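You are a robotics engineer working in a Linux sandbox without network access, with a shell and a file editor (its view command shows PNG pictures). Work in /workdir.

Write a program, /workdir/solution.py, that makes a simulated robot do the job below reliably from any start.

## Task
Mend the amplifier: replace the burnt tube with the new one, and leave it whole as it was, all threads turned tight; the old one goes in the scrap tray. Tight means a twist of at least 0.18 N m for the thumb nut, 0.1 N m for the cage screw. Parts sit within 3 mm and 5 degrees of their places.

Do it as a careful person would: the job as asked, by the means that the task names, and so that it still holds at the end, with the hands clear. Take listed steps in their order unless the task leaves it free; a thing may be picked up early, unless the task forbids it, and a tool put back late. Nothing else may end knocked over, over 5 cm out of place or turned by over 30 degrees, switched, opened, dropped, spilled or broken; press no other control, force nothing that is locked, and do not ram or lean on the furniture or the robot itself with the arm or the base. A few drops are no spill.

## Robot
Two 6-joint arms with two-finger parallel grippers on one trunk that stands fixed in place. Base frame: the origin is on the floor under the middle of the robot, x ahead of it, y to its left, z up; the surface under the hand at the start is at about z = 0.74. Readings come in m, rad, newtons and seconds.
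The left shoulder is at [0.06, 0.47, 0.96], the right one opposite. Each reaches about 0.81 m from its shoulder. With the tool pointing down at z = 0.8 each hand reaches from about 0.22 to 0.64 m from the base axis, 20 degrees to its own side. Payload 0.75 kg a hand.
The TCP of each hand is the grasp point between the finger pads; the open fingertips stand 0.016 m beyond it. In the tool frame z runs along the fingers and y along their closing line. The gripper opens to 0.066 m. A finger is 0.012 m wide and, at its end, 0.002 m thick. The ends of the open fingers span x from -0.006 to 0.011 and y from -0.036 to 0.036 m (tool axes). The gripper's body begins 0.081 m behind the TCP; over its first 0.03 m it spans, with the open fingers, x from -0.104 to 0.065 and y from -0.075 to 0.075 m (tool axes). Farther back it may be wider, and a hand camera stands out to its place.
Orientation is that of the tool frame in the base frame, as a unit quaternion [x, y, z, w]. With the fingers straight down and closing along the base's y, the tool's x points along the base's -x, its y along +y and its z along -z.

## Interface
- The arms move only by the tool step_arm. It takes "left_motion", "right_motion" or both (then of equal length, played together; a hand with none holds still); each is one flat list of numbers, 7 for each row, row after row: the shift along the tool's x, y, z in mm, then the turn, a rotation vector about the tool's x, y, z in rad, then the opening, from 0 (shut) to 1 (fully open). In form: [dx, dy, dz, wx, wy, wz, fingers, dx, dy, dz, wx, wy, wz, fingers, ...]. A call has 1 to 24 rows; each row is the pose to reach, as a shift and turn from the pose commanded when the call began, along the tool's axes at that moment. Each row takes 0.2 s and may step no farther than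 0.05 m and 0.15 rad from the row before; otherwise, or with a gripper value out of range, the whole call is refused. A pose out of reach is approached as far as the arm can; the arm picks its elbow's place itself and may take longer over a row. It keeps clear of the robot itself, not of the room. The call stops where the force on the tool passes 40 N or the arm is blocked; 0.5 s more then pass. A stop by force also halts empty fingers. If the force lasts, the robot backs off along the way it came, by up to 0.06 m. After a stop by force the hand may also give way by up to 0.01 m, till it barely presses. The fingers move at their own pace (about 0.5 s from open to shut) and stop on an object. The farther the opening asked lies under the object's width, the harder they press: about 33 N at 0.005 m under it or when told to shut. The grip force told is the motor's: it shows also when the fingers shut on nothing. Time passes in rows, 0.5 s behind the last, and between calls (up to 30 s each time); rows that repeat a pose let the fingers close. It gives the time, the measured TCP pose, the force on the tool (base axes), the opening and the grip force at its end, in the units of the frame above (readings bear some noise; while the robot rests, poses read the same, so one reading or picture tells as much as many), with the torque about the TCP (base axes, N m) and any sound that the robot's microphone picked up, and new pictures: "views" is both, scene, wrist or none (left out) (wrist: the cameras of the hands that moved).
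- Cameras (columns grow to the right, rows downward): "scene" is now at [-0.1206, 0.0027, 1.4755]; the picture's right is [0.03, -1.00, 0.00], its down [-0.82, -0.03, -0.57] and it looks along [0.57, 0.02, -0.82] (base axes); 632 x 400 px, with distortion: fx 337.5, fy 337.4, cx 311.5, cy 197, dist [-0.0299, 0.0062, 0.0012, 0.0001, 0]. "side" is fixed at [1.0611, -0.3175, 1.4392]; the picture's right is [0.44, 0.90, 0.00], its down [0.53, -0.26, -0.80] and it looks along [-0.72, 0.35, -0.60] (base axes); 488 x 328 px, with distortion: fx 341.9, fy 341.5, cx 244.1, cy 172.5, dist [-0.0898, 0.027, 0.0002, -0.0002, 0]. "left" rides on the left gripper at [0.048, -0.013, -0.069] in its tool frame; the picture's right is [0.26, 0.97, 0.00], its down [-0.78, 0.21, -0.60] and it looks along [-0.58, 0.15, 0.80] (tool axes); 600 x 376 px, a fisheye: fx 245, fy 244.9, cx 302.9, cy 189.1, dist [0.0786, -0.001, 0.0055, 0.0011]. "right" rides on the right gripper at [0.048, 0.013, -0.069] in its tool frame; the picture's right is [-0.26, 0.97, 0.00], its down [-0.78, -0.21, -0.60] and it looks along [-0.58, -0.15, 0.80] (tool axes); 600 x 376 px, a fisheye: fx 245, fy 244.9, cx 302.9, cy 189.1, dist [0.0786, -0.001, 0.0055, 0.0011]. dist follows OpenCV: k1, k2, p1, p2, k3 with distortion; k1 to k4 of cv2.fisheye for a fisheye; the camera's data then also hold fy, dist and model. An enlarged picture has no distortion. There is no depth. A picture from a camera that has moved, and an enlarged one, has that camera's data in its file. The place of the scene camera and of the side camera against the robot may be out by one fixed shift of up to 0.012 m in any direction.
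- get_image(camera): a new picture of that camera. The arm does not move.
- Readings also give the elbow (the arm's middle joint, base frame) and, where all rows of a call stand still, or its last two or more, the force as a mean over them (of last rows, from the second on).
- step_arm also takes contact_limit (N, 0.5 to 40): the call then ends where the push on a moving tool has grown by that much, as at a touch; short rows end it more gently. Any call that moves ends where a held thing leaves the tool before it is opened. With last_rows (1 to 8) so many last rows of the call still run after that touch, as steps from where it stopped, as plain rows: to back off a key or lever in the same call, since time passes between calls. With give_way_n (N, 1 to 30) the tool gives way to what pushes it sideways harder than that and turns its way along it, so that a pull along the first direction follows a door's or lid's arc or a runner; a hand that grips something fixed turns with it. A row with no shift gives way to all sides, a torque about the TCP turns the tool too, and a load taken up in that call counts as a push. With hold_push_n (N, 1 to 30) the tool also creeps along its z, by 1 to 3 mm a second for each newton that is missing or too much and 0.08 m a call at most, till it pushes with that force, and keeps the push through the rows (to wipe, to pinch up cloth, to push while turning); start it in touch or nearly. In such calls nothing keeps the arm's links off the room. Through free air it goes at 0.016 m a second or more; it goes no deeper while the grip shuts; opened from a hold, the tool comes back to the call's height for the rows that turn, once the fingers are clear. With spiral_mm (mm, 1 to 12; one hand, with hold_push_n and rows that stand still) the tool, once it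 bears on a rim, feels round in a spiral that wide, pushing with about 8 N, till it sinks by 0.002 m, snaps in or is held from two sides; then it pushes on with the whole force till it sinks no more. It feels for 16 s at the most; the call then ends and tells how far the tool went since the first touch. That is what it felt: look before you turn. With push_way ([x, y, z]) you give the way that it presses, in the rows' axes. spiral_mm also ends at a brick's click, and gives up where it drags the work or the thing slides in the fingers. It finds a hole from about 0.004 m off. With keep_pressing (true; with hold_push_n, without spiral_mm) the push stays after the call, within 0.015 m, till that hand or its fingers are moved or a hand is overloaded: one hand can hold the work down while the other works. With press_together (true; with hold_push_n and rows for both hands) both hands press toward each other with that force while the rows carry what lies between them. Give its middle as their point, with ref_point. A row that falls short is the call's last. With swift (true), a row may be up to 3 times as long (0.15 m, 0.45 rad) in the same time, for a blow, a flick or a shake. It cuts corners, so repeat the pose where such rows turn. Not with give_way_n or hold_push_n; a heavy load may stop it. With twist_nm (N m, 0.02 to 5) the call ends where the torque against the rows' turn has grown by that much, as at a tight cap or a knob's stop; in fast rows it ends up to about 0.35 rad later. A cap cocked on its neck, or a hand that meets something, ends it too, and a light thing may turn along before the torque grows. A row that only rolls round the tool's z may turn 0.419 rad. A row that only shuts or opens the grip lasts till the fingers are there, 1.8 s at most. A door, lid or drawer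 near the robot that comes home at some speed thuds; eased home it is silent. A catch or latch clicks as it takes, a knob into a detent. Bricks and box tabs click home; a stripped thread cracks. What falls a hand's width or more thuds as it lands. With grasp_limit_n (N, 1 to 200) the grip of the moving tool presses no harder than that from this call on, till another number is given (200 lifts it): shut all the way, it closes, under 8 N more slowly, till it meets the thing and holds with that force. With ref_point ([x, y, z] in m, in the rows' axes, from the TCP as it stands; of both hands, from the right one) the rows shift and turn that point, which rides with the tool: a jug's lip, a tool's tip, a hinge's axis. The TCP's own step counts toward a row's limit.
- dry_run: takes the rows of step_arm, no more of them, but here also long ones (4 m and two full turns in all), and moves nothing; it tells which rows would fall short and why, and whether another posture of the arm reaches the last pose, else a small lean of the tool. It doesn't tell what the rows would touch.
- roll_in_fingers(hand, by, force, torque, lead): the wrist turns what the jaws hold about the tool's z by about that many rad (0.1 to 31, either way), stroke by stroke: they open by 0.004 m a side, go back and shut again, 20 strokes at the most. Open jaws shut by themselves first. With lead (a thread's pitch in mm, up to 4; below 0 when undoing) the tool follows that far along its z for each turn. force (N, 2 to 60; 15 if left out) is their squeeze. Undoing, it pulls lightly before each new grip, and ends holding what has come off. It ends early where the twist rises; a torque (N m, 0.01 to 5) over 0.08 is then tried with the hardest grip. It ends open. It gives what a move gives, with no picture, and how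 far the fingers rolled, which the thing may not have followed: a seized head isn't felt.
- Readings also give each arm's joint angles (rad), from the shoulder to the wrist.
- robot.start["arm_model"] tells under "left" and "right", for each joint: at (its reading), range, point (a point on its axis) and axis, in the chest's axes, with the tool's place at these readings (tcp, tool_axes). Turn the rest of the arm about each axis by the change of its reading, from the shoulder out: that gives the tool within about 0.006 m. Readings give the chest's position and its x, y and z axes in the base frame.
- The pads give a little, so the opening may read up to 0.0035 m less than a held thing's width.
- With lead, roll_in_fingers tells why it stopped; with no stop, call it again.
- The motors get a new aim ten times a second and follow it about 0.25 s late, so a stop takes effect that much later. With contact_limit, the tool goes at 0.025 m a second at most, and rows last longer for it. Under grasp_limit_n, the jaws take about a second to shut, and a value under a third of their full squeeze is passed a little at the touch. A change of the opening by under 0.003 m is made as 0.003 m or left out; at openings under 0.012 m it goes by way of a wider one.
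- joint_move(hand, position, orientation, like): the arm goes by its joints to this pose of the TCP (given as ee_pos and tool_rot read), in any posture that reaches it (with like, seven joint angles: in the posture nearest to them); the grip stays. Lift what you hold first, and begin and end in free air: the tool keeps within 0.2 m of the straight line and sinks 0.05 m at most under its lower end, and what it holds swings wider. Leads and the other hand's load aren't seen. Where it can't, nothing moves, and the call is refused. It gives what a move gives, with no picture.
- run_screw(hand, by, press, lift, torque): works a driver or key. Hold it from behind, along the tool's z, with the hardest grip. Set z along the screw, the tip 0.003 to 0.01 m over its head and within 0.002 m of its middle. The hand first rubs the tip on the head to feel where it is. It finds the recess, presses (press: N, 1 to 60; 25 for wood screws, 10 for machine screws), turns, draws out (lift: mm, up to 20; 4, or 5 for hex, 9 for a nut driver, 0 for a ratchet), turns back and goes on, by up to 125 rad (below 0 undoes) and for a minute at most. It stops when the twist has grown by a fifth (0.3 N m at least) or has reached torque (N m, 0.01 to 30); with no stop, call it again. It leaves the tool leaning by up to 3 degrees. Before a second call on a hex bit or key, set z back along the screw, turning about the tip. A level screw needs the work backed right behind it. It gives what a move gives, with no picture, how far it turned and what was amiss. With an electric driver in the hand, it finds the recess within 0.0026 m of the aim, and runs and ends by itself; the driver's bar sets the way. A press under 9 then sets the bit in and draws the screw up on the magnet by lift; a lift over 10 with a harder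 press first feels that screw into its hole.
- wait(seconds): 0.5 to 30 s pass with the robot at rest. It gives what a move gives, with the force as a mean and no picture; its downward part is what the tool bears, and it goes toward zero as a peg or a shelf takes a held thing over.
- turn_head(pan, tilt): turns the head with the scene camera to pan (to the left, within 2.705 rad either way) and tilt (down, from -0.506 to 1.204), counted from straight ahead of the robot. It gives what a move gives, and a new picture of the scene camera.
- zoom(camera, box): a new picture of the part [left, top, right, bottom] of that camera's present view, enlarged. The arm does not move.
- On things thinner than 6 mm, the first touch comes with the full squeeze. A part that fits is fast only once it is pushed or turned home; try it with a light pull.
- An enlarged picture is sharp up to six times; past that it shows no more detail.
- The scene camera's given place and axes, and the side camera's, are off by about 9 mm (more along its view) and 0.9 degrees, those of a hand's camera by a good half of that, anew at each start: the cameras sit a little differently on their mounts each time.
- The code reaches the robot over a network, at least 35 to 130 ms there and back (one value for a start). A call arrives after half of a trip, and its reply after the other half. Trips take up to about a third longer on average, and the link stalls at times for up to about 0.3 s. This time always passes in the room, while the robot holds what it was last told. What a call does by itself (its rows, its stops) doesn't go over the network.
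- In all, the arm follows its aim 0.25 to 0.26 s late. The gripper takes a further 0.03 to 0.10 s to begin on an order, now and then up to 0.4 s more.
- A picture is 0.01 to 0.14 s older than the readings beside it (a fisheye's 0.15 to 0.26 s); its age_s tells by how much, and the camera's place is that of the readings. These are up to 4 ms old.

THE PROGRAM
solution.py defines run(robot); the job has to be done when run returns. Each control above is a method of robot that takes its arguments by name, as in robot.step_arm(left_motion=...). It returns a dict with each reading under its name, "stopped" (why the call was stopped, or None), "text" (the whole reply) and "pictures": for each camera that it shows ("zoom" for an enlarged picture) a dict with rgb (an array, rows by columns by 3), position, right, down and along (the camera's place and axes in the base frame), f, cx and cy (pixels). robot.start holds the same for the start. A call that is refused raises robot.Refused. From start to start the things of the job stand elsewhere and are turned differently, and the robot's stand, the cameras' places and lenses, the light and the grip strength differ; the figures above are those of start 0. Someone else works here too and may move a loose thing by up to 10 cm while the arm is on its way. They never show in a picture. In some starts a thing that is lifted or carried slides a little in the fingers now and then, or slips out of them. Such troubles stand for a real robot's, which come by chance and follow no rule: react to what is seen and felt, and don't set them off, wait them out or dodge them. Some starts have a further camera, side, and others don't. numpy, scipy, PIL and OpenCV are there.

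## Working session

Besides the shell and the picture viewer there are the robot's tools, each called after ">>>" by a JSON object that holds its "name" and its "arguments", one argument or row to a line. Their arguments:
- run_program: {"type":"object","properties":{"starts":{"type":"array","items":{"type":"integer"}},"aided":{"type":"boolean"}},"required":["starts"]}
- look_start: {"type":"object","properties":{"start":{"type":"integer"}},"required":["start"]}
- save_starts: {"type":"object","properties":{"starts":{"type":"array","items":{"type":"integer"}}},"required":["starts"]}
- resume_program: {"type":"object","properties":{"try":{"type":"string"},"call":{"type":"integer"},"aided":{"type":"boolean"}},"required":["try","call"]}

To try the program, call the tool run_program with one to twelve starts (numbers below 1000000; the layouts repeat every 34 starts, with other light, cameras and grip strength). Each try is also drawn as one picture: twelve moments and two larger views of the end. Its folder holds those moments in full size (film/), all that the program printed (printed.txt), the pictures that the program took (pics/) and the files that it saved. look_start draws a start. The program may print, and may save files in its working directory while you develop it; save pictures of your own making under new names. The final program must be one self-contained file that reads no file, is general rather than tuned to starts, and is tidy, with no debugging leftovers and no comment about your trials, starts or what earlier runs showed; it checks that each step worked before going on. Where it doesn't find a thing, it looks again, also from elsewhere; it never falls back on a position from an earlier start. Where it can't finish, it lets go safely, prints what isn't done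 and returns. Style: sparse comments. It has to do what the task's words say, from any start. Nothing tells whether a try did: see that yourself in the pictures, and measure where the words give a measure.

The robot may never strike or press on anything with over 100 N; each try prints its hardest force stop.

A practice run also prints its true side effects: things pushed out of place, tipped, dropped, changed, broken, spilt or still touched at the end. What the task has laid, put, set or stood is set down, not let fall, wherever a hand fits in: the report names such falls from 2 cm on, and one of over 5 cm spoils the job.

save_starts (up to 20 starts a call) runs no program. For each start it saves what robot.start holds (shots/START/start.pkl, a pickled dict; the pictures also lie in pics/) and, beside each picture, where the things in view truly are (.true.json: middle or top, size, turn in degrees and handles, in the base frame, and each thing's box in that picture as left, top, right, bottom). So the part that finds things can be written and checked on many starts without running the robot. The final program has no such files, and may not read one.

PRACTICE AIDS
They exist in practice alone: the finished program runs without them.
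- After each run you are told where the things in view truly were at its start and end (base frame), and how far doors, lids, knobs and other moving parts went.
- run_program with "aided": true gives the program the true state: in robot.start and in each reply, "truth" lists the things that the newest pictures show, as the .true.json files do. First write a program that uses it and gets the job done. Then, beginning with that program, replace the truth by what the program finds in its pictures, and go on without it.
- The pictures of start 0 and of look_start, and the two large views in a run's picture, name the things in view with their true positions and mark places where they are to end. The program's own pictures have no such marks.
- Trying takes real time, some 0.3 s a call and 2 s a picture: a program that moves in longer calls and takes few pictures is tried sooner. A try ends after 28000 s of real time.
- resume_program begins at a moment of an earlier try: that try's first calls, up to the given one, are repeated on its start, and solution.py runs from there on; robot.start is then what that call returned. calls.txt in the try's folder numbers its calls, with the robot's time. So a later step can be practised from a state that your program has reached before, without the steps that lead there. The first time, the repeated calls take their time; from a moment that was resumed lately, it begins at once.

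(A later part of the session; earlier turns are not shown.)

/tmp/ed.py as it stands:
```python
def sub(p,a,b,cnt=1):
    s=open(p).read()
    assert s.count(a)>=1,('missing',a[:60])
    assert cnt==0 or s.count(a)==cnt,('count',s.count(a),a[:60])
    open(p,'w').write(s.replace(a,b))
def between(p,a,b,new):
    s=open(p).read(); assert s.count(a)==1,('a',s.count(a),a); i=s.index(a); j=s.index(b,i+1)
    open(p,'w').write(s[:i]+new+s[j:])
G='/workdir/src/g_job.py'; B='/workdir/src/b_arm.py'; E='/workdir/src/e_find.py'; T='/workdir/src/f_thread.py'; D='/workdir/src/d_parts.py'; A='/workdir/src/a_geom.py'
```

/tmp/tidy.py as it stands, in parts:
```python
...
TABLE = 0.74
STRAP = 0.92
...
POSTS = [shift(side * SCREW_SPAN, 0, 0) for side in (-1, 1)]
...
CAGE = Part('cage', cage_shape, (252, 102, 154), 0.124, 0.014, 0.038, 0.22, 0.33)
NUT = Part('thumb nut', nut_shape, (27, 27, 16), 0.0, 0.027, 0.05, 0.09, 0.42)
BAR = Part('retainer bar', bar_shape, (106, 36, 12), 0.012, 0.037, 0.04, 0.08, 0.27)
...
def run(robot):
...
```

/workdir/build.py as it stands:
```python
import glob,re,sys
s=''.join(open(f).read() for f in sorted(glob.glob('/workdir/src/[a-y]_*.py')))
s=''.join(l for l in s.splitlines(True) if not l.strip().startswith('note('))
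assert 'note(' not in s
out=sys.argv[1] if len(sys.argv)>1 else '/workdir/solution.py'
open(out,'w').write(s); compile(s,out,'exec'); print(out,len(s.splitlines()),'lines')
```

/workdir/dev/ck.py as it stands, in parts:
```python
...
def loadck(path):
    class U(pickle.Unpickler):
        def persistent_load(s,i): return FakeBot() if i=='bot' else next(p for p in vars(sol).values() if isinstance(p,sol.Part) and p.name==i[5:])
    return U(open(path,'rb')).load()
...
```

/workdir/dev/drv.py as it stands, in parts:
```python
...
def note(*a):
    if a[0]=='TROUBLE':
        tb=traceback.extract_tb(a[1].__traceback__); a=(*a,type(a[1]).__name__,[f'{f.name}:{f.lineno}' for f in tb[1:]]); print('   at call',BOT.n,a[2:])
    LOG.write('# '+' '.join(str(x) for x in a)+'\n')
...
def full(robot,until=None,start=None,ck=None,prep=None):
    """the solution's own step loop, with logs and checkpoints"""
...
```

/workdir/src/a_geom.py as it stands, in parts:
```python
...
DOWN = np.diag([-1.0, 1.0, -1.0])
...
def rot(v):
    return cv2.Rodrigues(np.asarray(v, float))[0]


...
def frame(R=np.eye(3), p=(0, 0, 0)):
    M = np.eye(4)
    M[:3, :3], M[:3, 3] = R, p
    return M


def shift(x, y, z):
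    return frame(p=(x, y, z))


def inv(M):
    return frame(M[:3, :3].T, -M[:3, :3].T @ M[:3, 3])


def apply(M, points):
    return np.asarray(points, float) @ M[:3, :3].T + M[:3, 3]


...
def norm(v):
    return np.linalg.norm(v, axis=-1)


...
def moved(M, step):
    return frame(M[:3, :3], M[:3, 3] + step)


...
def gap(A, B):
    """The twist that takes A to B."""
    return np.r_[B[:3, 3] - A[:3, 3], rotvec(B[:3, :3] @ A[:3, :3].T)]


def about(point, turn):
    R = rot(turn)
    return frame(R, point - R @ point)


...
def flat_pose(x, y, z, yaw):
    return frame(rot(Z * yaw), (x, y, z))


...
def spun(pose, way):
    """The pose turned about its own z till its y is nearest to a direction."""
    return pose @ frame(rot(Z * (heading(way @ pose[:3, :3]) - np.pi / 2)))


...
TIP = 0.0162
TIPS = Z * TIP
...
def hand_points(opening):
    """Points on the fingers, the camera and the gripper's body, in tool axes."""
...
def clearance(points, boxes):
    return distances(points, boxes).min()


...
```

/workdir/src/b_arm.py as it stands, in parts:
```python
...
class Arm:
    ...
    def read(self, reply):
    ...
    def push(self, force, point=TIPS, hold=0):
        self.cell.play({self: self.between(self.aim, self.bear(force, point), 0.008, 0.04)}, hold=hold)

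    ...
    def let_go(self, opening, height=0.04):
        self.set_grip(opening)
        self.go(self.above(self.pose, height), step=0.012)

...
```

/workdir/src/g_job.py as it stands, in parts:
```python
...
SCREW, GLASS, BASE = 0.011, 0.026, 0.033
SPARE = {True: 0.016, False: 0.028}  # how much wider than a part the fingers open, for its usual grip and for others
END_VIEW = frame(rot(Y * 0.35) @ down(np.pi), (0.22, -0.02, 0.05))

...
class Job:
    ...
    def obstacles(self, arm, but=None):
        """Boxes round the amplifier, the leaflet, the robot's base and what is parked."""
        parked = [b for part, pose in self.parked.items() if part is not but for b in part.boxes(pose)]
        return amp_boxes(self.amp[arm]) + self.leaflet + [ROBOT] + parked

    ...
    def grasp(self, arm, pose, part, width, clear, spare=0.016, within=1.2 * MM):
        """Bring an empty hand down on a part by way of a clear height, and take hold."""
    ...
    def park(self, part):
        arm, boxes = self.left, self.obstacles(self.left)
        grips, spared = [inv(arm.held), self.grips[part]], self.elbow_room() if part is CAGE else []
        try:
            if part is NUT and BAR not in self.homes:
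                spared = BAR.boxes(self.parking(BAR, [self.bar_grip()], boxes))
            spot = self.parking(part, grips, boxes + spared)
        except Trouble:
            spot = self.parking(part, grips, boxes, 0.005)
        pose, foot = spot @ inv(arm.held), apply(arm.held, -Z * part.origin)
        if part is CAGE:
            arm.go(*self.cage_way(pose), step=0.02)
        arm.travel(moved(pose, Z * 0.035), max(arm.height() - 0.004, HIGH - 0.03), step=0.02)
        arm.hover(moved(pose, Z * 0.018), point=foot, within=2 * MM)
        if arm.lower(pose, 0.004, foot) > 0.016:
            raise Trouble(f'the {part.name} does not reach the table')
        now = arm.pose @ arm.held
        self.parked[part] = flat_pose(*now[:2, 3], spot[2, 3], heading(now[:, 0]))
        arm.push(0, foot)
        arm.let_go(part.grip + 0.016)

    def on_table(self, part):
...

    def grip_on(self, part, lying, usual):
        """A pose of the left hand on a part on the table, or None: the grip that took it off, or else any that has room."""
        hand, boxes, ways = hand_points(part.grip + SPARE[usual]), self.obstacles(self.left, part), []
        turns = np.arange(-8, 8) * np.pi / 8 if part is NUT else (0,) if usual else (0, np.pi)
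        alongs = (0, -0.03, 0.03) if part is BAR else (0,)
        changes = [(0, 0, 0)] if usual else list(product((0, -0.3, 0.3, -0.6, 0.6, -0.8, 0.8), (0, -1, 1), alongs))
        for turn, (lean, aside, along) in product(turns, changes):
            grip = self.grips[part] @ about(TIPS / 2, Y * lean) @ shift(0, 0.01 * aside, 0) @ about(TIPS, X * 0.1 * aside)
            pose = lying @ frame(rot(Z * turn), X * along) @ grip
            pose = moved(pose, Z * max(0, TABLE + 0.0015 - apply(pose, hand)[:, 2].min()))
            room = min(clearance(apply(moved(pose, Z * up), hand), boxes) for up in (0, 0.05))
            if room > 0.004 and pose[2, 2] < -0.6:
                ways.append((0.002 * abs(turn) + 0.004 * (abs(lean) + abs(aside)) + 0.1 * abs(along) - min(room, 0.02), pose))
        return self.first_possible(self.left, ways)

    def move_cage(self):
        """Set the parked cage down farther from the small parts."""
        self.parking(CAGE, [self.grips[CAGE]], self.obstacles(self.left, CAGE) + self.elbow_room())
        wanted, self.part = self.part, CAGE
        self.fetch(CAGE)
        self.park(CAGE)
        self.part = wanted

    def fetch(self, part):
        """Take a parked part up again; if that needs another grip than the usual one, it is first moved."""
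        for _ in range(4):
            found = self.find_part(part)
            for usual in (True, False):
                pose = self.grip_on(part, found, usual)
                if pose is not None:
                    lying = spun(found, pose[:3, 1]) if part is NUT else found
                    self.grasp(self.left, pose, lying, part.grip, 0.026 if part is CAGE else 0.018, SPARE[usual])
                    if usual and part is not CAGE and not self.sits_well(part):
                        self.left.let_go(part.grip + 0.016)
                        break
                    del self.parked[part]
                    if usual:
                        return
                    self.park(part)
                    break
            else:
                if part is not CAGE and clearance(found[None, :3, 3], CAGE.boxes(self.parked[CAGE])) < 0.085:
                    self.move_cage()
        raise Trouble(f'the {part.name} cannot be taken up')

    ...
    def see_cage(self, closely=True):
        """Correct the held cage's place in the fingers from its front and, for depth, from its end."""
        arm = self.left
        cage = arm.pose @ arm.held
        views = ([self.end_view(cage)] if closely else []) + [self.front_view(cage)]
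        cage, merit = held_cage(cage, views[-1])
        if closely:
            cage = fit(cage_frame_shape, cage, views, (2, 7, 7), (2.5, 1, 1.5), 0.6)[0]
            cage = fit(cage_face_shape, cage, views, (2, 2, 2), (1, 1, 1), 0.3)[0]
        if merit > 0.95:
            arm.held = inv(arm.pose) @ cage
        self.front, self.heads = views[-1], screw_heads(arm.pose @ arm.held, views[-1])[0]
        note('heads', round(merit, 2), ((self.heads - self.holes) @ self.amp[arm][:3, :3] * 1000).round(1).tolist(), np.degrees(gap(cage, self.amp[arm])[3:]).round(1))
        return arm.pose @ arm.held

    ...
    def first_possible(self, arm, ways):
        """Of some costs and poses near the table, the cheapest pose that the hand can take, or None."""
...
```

```bash
cd /workdir; grep -n "^def finger_section" -A26 src/*.py | cut -d- -f3- | cut -c1-200; grep -n "^def bar_shape" -A7 src/d_parts.py| cut -c1-200; grep -n "^def amp_boxes" -A8 src/d_parts.py| cut -c1-220; grep -n "def holds" -A4 src/b_arm.py; grep -n "def let_go" -A8 src/b_arm.py; grep -n "def set_grip" -A10 src/b_arm.py;  grep -n "def hover" -A22 src/b_arm.py; grep -n "def place" -A18 src/b_arm.py
```

```text
src/a_geom.py:135:def finger_section(z, opening):
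    """The bounds in x and |y| of a wedge-shaped finger at a tool z."""
    up = TIP - z
    return (-0.0019 - 0.42 * up, 0.0082 + 0.25 * up + 0.3 * np.maximum(up - 0.05, 0),
            opening / 2 + 0.08 * up, opening / 2 + 0.002 + 0.48 * up)


def in_fingers(points, opening, margin=0.6 * MM):
    x, y, z = np.moveaxis(points, -1, 0)
    back, front, inner, outer = finger_section(z, opening)
    return ((z < TIP + margin) & (x > back - margin) & (x < front + margin)
            & (np.abs(y) > inner - margin) & (np.abs(y) < outer + margin))


def hand_points(opening):
    """Points on the fingers, the camera and the gripper's body, in tool axes."""
    points = []
    for z in np.r_[np.arange(TIP, -0.03, -0.005), np.arange(-0.036, -0.081, -0.011)]:
        back, front, inner, outer = finger_section(z, opening)
        points += [(x, s * y, z) for x in np.linspace(back, front, 5) for y in (inner, (inner + outer) / 2, outer) for s in (1, -1)]
    points += [(x, y, z) for x in np.linspace(-0.104, 0.065, 14) for y in np.linspace(-0.075, 0.075, 13) for z in (-0.081, -0.111)]
    points += [(0.048 + 0.8 * d, y, -0.069 + 0.6 * d) for d in (-0.02, 0, 0.02) for y in np.linspace(-0.033, 0.033, 7)]
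    return np.array(points)


def box(pose, size, middle):
    """A box whose size and middle are given in mm in the axes of a pose."""
71:def bar_shape(eye):
72-    """The retainer bar, with its top at z = 0."""
73-    return np.vstack([oblong(106, 36, 0, RED, count=22), ring(11, 0, -RED, (36, 0)), ring(11, 0, -RED, (-36, 0)), ring(3, 0, -RED, count=14)])
74-
75-
76-def tube_shape(eye):
77-    """A tube along z, with the underside of its base at z = 0."""
78-    return np.vstack([walls(16.5, 1, 17, eye, DARK, 12), walls(13, 24, 61, eye, count=5), dome(13, 61, eye),
105:def amp_boxes(amp):
106-    return [box(amp, (280, 190, 56), (0, 36, -152)), box(amp, (250, 72, 80), (0, 90, -84)),
107-            box(amp, (10, 10, 104), (-24, 0, -72)), box(amp, (34, 34, 84), (66, 0, -82)),
108-            *[box(amp @ post, (14, 14, 122), (0, 0, -63)) for post in POSTS]]
109-
110-
111-@dataclass(frozen=True)
112-class Part:
113-    """A part that is taken off and parked."""
317:    def holds(self, width):
318-        """Whether the fingers are shut on something of about that width."""
319-        return self.squeeze > 5 and width - 4 * MM < self.width < width + 2 * MM
320-
321-    def between(self, a, b, step=0.03, turn=0.12):
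313:    def let_go(self, opening, height=0.04):
314-        self.set_grip(opening)
315-        self.go(self.above(self.pose, height), step=0.012)
316-
317-    def holds(self, width):
318-        """Whether the fingers are shut on something of about that width."""
319-        return self.squeeze > 5 and width - 4 * MM < self.width < width + 2 * MM
320-
321-    def between(self, a, b, step=0.03, turn=0.12):
307:    def set_grip(self, width):
308-        self.grip = float(np.clip(width / OPEN, 0, 1))
309-        if width:
310-            self.load, self.held = np.zeros(3), None
311-        self.cell.play({self: [self.aim]})
312-
313-    def let_go(self, opening, height=0.04):
314-        self.set_grip(opening)
315-        self.go(self.above(self.pose, height), step=0.012)
316-
317-    def holds(self, width):
240:    def hover(self, pose, height=0.0, point=TIPS, within=0.9 * MM, upright=0.6):
241-        """Place the hand till the miss is small; upright is the weight of a miss in height."""
242-        last = 0.0
243-        for _ in range(7):
244-            miss = self.place(self.above(pose, height, point), point)
245-            rests = max(miss[2], last) < -MM and abs(miss[2] - last) < 0.3 * MM
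246-            if rests or norm(miss * [1, 1, upright]) < within:
247-                return
248-            last = miss[2]
249-
250-    def lower(self, pose, beyond=0.0, point=TIPS, step=3 * MM):
251-        """Go on down from a hover, aiming beyond a pose; tells how far above the pose the hand has stayed."""
252-        self.drive(self.between(self.aim, self.aim_for(self.above(pose, -beyond, point)), step), hold=1)
253-        return self.height(point) - apply(pose, point)[2]
254-
255-    def feel_in(self, force=8):
256-        """Press down and feel round in a spiral till the held thing sinks."""
257-        self.cell.play({self: [self.aim] * 2}, hold_push_n=force, spiral_mm=4, push_way=(-self.pose[2, :3]).tolist())
258-        self.aim, self.adrift = self.q.copy(), True
259-
260-    def height(self, point=TIPS):
261-        return apply(self.pose, point)[2]
262-
220:    def place(self, pose, point=TIPS, height=0.014):
221-        """Come down to a pose from a little way up, each joint from a fixed side, and learn from the miss."""
222-        if self.adrift:
223-            self.go(self.above(self.pose, height, point))
224-            self.cell.anchor(self, self.q + self.sag(self.q))
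225-        run = self.need(self.above(pose, height, point)) - self.need(pose)
226-        J = self.chain.jacobian(self.q)[1]
227-        run[[0, 3]] += np.where(np.abs(run[[0, 3]]) < 0.004, [0.005, -0.005 * np.sign(J[:3, 0] @ J[:3, 3])], 0)
228-        self.lead = np.clip(-4 * run, -BAND, BAND)
229-        goal = self.aim_for(pose)
230-        start = goal + run - 2 * self.lead
231-        path = self.between(self.aim, np.r_[start[:5], self.aim[5]])
232-        path += [path[-1]] + self.rolling(path[-1], start[5])
233-        self.drive(path + self.between(start, goal, 0.02), hold=1)
234-        miss = apply(pose, point) - apply(self.pose, point)
235-        if not self.adrift:
236-            gain = np.interp(np.abs(miss), [0.5 * MM, 2 * MM], [0.4, 0.9]) * np.where(miss * self.miss < -4 * MM ** 2, 0.55, 1)
237-            self.bias, self.miss = np.clip(self.bias + gain * miss, -0.015, 0.015), miss
238-        return miss
```

```bash
cd /workdir; cat runs/102_start650/pics/956_zoom.json | tr -d ' \n' | cut -c1-600; echo; ls runs/102_start650/pics | grep zoom.png | head -8 | tr '\n' ' '; grep -n "^class View" -A48 src/a_geom.py | cut -d- -f2- | cut -c1-170; sed -n 67,96p src/g_job.py
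```

```text
{"position":[0.5155,-0.0909,1.0225],"right":[-0.8038,-0.5085,-0.3088],"down":[-0.4899,0.271,0.8286],"along":[-0.3377,0.8172,-0.467],"f":643.8,"cx":208.6,"cy":340.3,"age_s":0.193}

059_zoom.png 062_zoom.png 063_zoom.png 070_zoom.png 072_zoom.png 074_zoom.png 1021_zoom.png 1023_zoom.png 177:class View:
    """A picture with its lens; the owner turns the told camera pose into the true one."""

    tube = None

    def __init__(self, picture, owner=None):
        self.rgb = picture['rgb']
        self.size = np.array(self.rgb.shape[1::-1])
        self.focal = np.array([picture['f'], picture.get('fy', picture['f'])])
        self.centre = np.array([picture['cx'], picture['cy']])
        self.model, self.dist = picture.get('model'), picture.get('dist')
        axes = np.array([picture['right'], picture['down'], picture['along']]).T
        self.told = frame(square_up(axes), picture['position'])
        self.owner = owner
        if owner:
            self.joints, self.opening = owner.q.copy(), owner.width
        self.cache = {}
        self.update()

    def update(self):
        self.pose = self.owner.camera_pose(self) if self.owner else self.told
        self.eye = self.pose[:3, 3]
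        self.tool = self.owner.pose_at(self.joints) if self.owner else None

    def without(self, error):
        """Move the camera so that it shows things where they are, not off by an error."""
        self.pose = inv(error) @ self.pose
        self.eye = self.pose[:3, 3]
        return self

    @property
    def grey(self):
        return cv2.cvtColor(self.rgb, cv2.COLOR_RGB2GRAY).astype(np.float32)

    def hides(self, points):
        """Which points the camera's own fingers, or a tube in them, stand in front of."""
        if self.tool is None:
            return np.zeros(len(points), bool)
        eye, points = apply(inv(self.tool), self.eye), apply(inv(self.tool), points)
        way = points - eye
        share = np.minimum(np.linspace(0.03, 0.16, 44) / norm(way)[:, None], 0.99)
        samples = eye + way[:, None] * share[..., None]
        hidden = in_fingers(samples, self.opening)
        if self.tube is not None:
            samples = apply(inv(self.tube), samples)
            hidden |= (norm(samples[..., :2]) < 0.018) & (np.abs(samples[..., 2] - 0.031) < 0.046)
        return hidden.any(1)

    @cached_property
    def find_amp(self):
        amp, merit = find_cage(self.views[self.left] + self.views[self.right], STRAP)
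        if merit < 0.04:
            for arm in self.cell.arms:
                self.survey(arm)
            raise Trouble('the amplifier is not in sight')
        for arm in self.cell.arms:
            views = facing(self.views[arm], amp[:3, 3], 6)
            self.amp[arm] = fit(cage_shape, amp, views, (6, 6, 5), (0, 0, 2), 0.7)[0] if len(views) > 1 else amp
            self.tables[arm] = Table(self.views[arm], self.amp[arm])
        self.leaflet = find_leaflet(self.views.values(), amp)
        self.note_seat()

    def follow_amp(self):
        """If the bare posts show that the amplifier has been nudged since the first look, move all that is known of it along."""
        self.clear_hands()
        amp = self.amp[self.left]
        view, (before, clear) = self.front_view(amp), self.posts or (amp, 0.0)
        fits = [fit(posts_shape, before, [view], (reach, reach, 0), (0, 0, reach / 3), 0.4) for reach in (2, 6, 15)]
        seen, merit = fits[int(np.argmax([merit - 0.02 * k for k, (_, merit) in enumerate(fits)]))]
        move = seen @ inv(before)
        note('posts', round(merit, 2), ((apply(move, self.holes) - self.holes)[:, :2] * 1000).round(2).tolist())
        if self.posts is None:
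            self.posts = seen, merit
        elif merit > 0.7 * clear and norm(apply(move, self.holes) - self.holes).max() > 0.7 * MM:
            self.posts, self.deck, self.holes = (seen, clear), move @ self.deck, apply(move, self.holes)
            self.amp, self.tight = ({key: move @ pose for key, pose in known.items()} for known in (self.amp, self.tight))
            self.homes = {part: (move @ pose, *more) for part, (pose, *more) in self.homes.items()}
            for thread in self.threads.values():
                thread.seat = apply(move, thread.seat)
```

```bash
cd /workdir; cat > /tmp/rep.py <<'E'
import json,glob,cv2,numpy as np,sys
def load(p):
    j=json.load(open(p.replace('.png','.json'))); R=np.array([j['right'],j['down'],j['along']]); u,_,v=np.linalg.svd(R); R=u@v
    return cv2.imread(p),R,np.array(j['position']),np.array([[j['f'],0,j['cx']],[0,j['f'],j['cy']],[0,0,1]])
def H(v,z):
    _,R,c,K=v; return K@R@np.array([[1,0,-c[0]],[0,1,-c[1]],[0,0,z-c[2]]])
def num(p): return int(p.split('/')[-1].split('_')[0])
def check(run,show=False):
    zs=sorted(glob.glob(run+'/pics/*_zoom.png'),key=num); a=load(zs[0])
    ends=[p for p in zs[1:] if num(p)>400 and np.linalg.norm(np.array(json.load(open(p.replace('.png','.json')))['position'])-a[2])<0.02]
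    if not ends: return
    b=load(ends[1]); M=H(a,0.79)@np.linalg.inv(H(b,0.79)); h,w=a[0].shape[:2]
    wb=cv2.warpPerspective(b[0],M,(w,h)); ga,gb=(cv2.cvtColor(i,cv2.COLOR_BGR2GRAY) for i in (a[0],wb))
    p=cv2.goodFeaturesToTrack(ga,300,0.01,8); q,ok,err=cv2.calcOpticalFlowPyrLK(ga,gb,p,None,winSize=(21,21),maxLevel=2); d=(q-p)[:,0]
    good=(ok[:,0]>0)&(err[:,0]<np.percentile(err[ok>0],25))&(np.linalg.norm(d,axis=1)<8)
    m=np.median(d[good],0); mad=np.median(abs(d[good]-m),0)
    print(run[-3:],len(ends),'dpos',((b[2]-a[2])*1000).round(1),'shift mm@0.3',(m/a[3][0,0]*300).round(2),'mad',(mad/a[3][0,0]*300).round(2))
    if show:
        o=np.hstack([a[0],wb,np.dstack([ga,gb,gb])])
        for pp,dd in zip(p[good,0],d[good]): cv2.line(o,tuple(pp.astype(int)),tuple((pp+dd*10).astype(int)),(0,255,0),1)
        return o
for r in sorted(glob.glob('runs/10[12]_*')): check(r)
o=[check(f'runs/102_start{n}',True) for n in (646,650)]
W=max(i.shape[1] for i in o); cv2.imwrite('v/a.png',np.vstack([np.pad(i,((0,0),(0,W-i.shape[1]),(0,0))) for i in o]))
E
rm -f v/a.png; python /tmp/rep.py
```

```text
631 11 dpos [-2.6  1.1 -3.1] shift mm@0.3 [-0.39  0.37] mad [0.54 0.61]
632 14 dpos [-2.9 -1.4 -2.1] shift mm@0.3 [0.4  0.36] mad [0.53 0.84]
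633 8 dpos [-0.3  3.6 -2.6] shift mm@0.3 [-0.29  0.33] mad [0.19 0.18]
634 9 dpos [ 0.1 -2.9 -1. ] shift mm@0.3 [-0.08  0.07] mad [0.18 0.16]
635 10 dpos [-1.4  0.6  0.1] shift mm@0.3 [-0.21  0.15] mad [0.25 0.14]
636 9 dpos [-2.3  0.6 -1.7] shift mm@0.3 [-0.75 -0.01] mad [0.4  0.58]
637 14 dpos [-1.6 -1.6 -0.9] shift mm@0.3 [-0.23  0.55] mad [0.58 0.52]
638 6 dpos [-0.7  0.8  0.8] shift mm@0.3 [-0.59 -0.09] mad [0.13 0.09]
639 9 dpos [-6.6 -1.   1.1] shift mm@0.3 [-2.54  0.41] mad [0.83 0.69]
640 35 dpos [ 1.6 -0.2 -2.1] shift mm@0.3 [-0.42  0.54] mad [0.2  0.21]
641 15 dpos [-1.3 -1.9 -2.1] shift mm@0.3 [-0.77  0.7 ] mad [0.29 0.44]
642 8 dpos [-1.4  0.1 -2.3] shift mm@0.3 [-0.46  0.44] mad [0.14 0.19]
643 6 dpos [-1.4 -2.   4.9] shift mm@0.3 [ 0.21 -0.17] mad [0.13 0.25]
644 6 dpos [ 0.3 -0.9 -1.4] shift mm@0.3 [-0.02  0.26] mad [0.22 0.25]
645 8 dpos [ 0.8  1.2 -3.6] shift mm@0.3 [-0.21  0.29] mad [0.62 0.74]
646 27 dpos [-0.3 -0.5 -1.9] shift mm@0.3 [-0.26  0.54] mad [0.03 0.16]
648 10 dpos [-0.6  1.6 -2.3] shift mm@0.3 [0.   0.01] mad [0.13 0.23]
649 9 dpos [-2.3 -0.6  1.5] shift mm@0.3 [ 0.08 -0.27] mad [0.13 0.11]
650 94 dpos [-0.8 -2.2  4.1] shift mm@0.3 [-0.01 -0.23] mad [0.09 0.15]
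651 10 dpos [ 0.8  4.5 -4.4] shift mm@0.3 [0.22 0.4 ] mad [0.11 0.18]
652 14 dpos [-0.4 -0.4 -2.5] shift mm@0.3 [0.21 0.5 ] mad [0.06 0.21]
653 11 dpos [ 1.3 -1.5 -6.6] shift mm@0.3 [-0.73  1.56] mad [0.11 0.38]
654 11 dpos [ 0.7 -0.9  0.1] shift mm@0.3 [-0.09 -0.03] mad [0.1  0.09]
646 27 dpos [-0.3 -0.5 -1.9] shift mm@0.3 [-0.26  0.54] mad [0.03 0.16]
650 94 dpos [-0.8 -2.2  4.1] shift mm@0.3 [-0.01 -0.23] mad [0.09 0.15]
```

View /workdir/v/a.png

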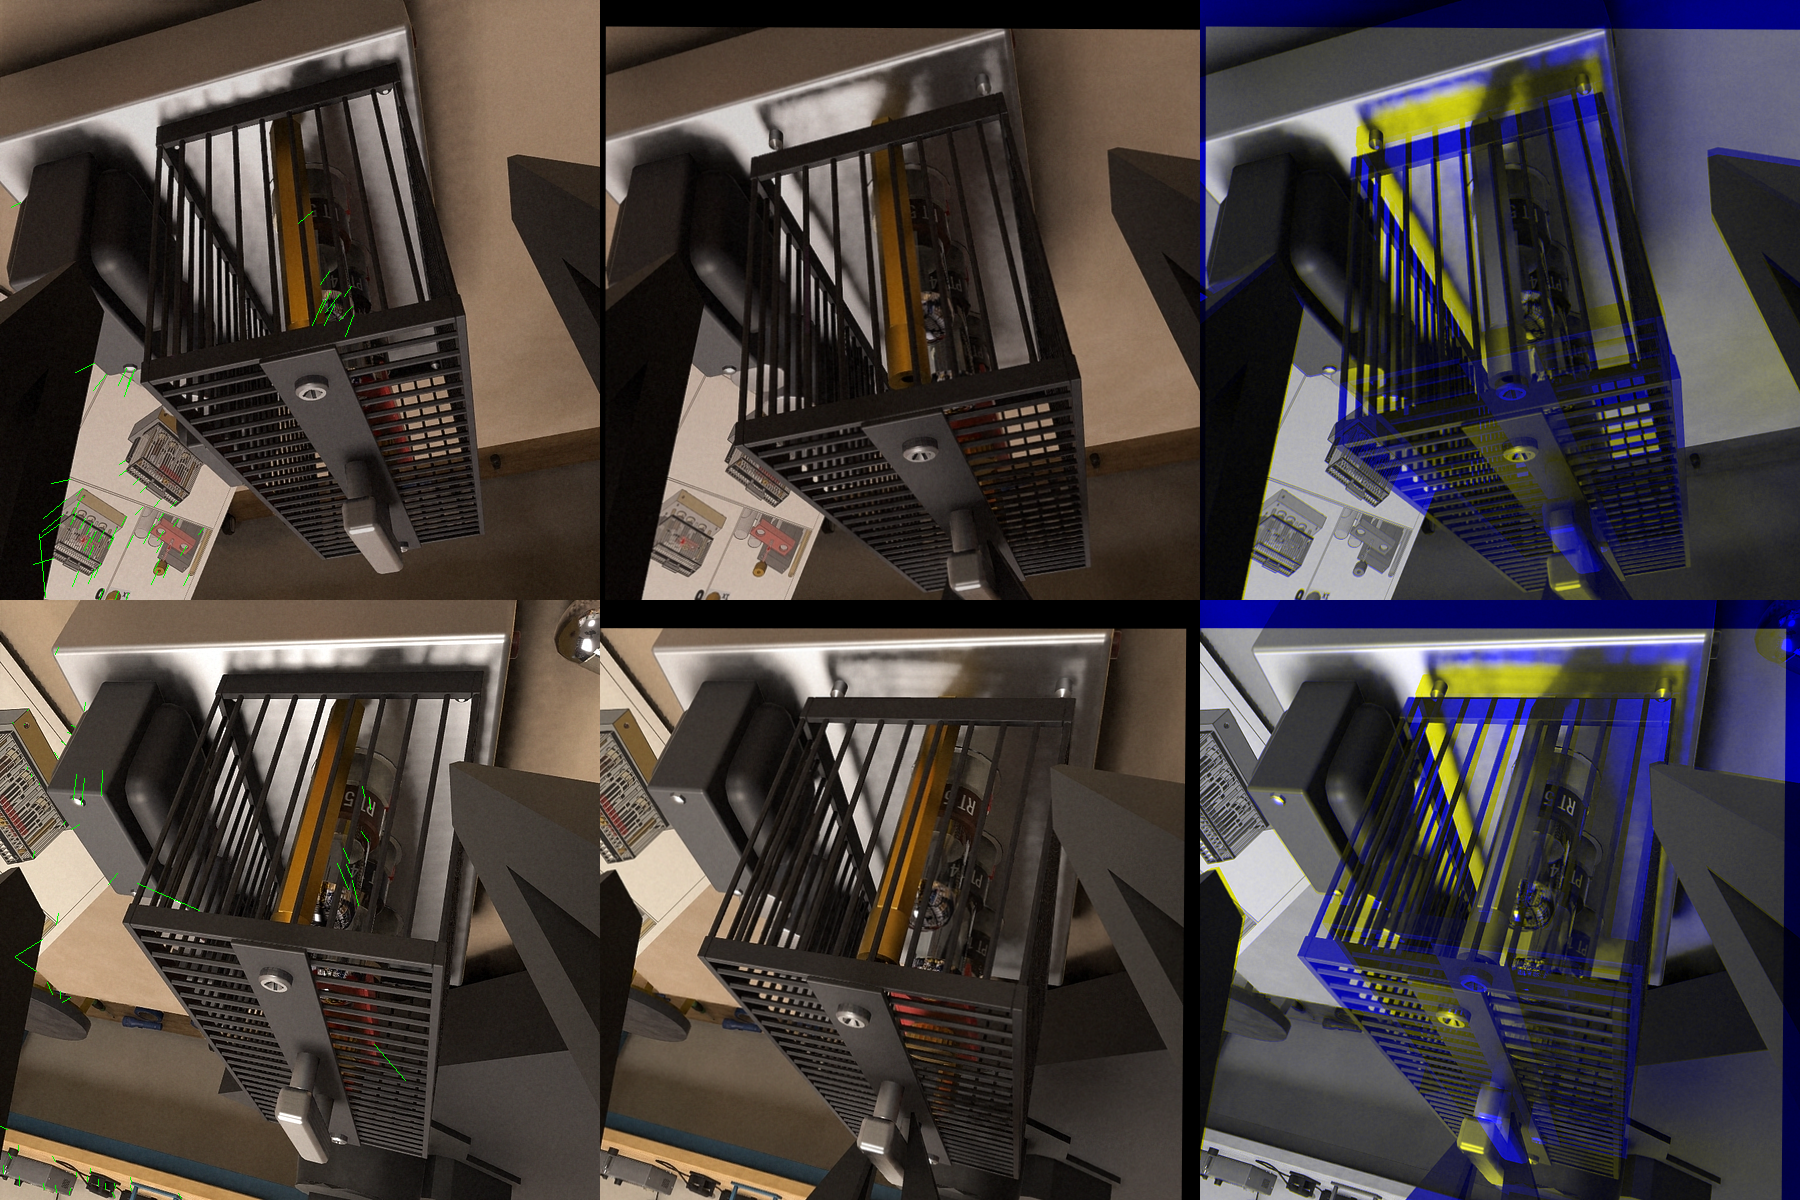

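```bash
cd /workdir; cat > /tmp/e2.py <<'E'
exec(open('/tmp/ed.py').read())
s=open(G).read()
a=s.index('    def grip_on(self'); b=s.index('    def move_cage(self):')
s=s[:a]+'''    def grip_kinds(self, part):
        """Ways to take a part up, each a width, a spare opening and grips with their costs; first the grip that took it off."""
        turns = np.arange(-8, 8) * np.pi / 8 if part is NUT else (0, np.pi)
        own = lambda turn, along=0: frame(rot(Z * turn), X * along) @ self.grips[part]
        yield part.grip, 0.016, [(0.002 * abs(turn), own(turn)) for turn in (turns if part is NUT else [0])]
        changes = product(turns, (0, -0.3, 0.3, -0.6, 0.6, -0.8, 0.8), (0, -1, 1), (0, -0.03, 0.03) if part is BAR else [0])
        yield part.grip, 0.028, [(0.002 * abs(turn) + 0.004 * (abs(lean) + abs(aside)) + 0.1 * abs(along),
                                  own(turn, along) @ about(TIPS / 2, Y * lean) @ shift(0, 0.01 * aside, 0) @ about(TIPS, X * 0.1 * aside))
                                 for turn, lean, aside, along in changes]
        if part is BAR:
            yield HOLES, 0.011, [(0.03 * abs(lean), frame(rot(Z * turn) @ rot(Y * lean) @ DOWN, Z * -0.003) @ shift(-0.003, 0, 0.004 - TIP))
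                                 for turn, lean in product((-np.pi / 2, np.pi / 2), np.linspace(-0.5, 0.5, 11))]

    def grip_on(self, part, lying, opening, grips):
        """The best of some grips on a part on the table that has room, as a pose of the left hand, or None."""
        hand, boxes, ways = hand_points(opening), self.obstacles(self.left, part), []
        for cost, grip in grips:
            pose = lying @ grip
            pose = moved(pose, Z * max(0, TABLE + 0.0015 - apply(pose, hand)[:, 2].min()))
            room = min(clearance(apply(moved(pose, Z * up), hand), boxes) for up in (0, 0.05))
            if room > 0.004 and pose[2, 2] < -0.6:
                ways.append((cost - min(room, 0.02), pose))
        return self.first_possible(self.left, ways)

'''+s[b:]
open(G,'w').write(s)
sub(G,'''            for usual in (True, False):
                pose = self.grip_on(part, found, usual)
                if pose is not None:
                    lying = spun(found, pose[:3, 1]) if part is NUT else found
                    self.grasp(self.left, pose, lying, part.grip, 0.026 if part is CAGE else 0.018, SPARE[usual])
''','''            for kind, (width, spare, grips) in enumerate(self.grip_kinds(part)):
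                pose, usual = self.grip_on(part, found, width + spare, grips), kind == 0
                if pose is not None:
                    lying = spun(found, pose[:3, 1]) if part is NUT else found
                    self.grasp(self.left, pose, lying, width, 0.026 if part is CAGE else 0.018, spare)
''')
sub(G,'''SPARE = {True: 0.016, False: 0.028}  # how much wider than a part the fingers open, for its usual grip and for others
''','''HOLES = 0.055  # the width of a grip between the retainer bar's two large holes
''')
sub(G,'''        arm.push(0, foot)
        arm.let_go(part.grip + 0.016)
''','''        arm.push(0, foot)
        arm.let_go(arm.width + 0.018)
''')
sub(G,'''        note('heads', round(merit, 2), ((self.heads - self.holes) @ self.amp[arm][:3, :3] * 1000).round(1).tolist(), np.degrees(gap(cage, self.amp[arm])[3:]).round(1))
''','''        note('heads', round(merit, 2), ((self.heads - self.holes) @ self.amp[arm][:3, :3] * 1000).round(1).tolist(), np.degrees(gap(cage, self.amp[arm])[3:]).round(1), 'frame', ((apply(arm.pose @ arm.held, [p[:3, 3] for p in POSTS]) - self.holes) @ self.amp[arm][:3, :3] * 1000).round(1).tolist())
''')
E
python /tmp/e2.py; grep -n "SPARE" src/*.py; grep -n "note" build.py | head -5; cat > solution.py <<'E'
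exec(open('/workdir/dev/drv.py').read())
def run(robot): full(robot,until='cageon')
E
python - <<'E'
exec(open('/workdir/dev/ck.py').read())
import glob
job=loadck(glob.glob('runs/093_start599/ck_*_p3.pkl')[0]); amp=job.amp[job.left]; print(amp[:3,3])
job.left.allowed=lambda p: True
for name,lying in (('end',amp@flat_pose(-0.177,0,TABLE+0.012-STRAP,np.pi/2)),('end close',amp@flat_pose(-0.165,0,TABLE+0.012-STRAP,np.pi/2)),('front',amp@flat_pose(-0.06,-0.085,TABLE+0.012-STRAP,0))):
    out=[]
    for w,sp,gr in job.grip_kinds(BAR):
        p=job.grip_on(BAR,lying,w+sp,gr); out.append(None if p is None else (np.degrees(p[:2,2]).round(0), (apply(p,TIPS)*1000).round(0)))
    print(name,lying[:3,3].round(3),out)
E
```

```text
3:s=''.join(l for l in s.splitlines(True) if not l.strip().startswith('note('))
4:assert 'note(' not in s
[0.3616 0.056  0.9186]
end [0.362 0.233 0.751] [None, None, (array([ -0., -27.]), array([362., 228., 745.]))]
end close [0.362 0.221 0.751] [None, None, None]
front [0.277 0.116 0.751] [None, None, (array([0., 0.]), array([274., 116., 744.]))]
```

```bash
cd /workdir; python - <<'E'
exec(open('/tmp/ed.py').read())
sub(G,"[(0.03 * abs(lean), frame(rot(Z * turn) @ rot(Y * lean)","[(0.08 * abs(lean), frame(rot(Z * turn) @ rot(Y * lean)")
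E
```

```text
(no output)
```

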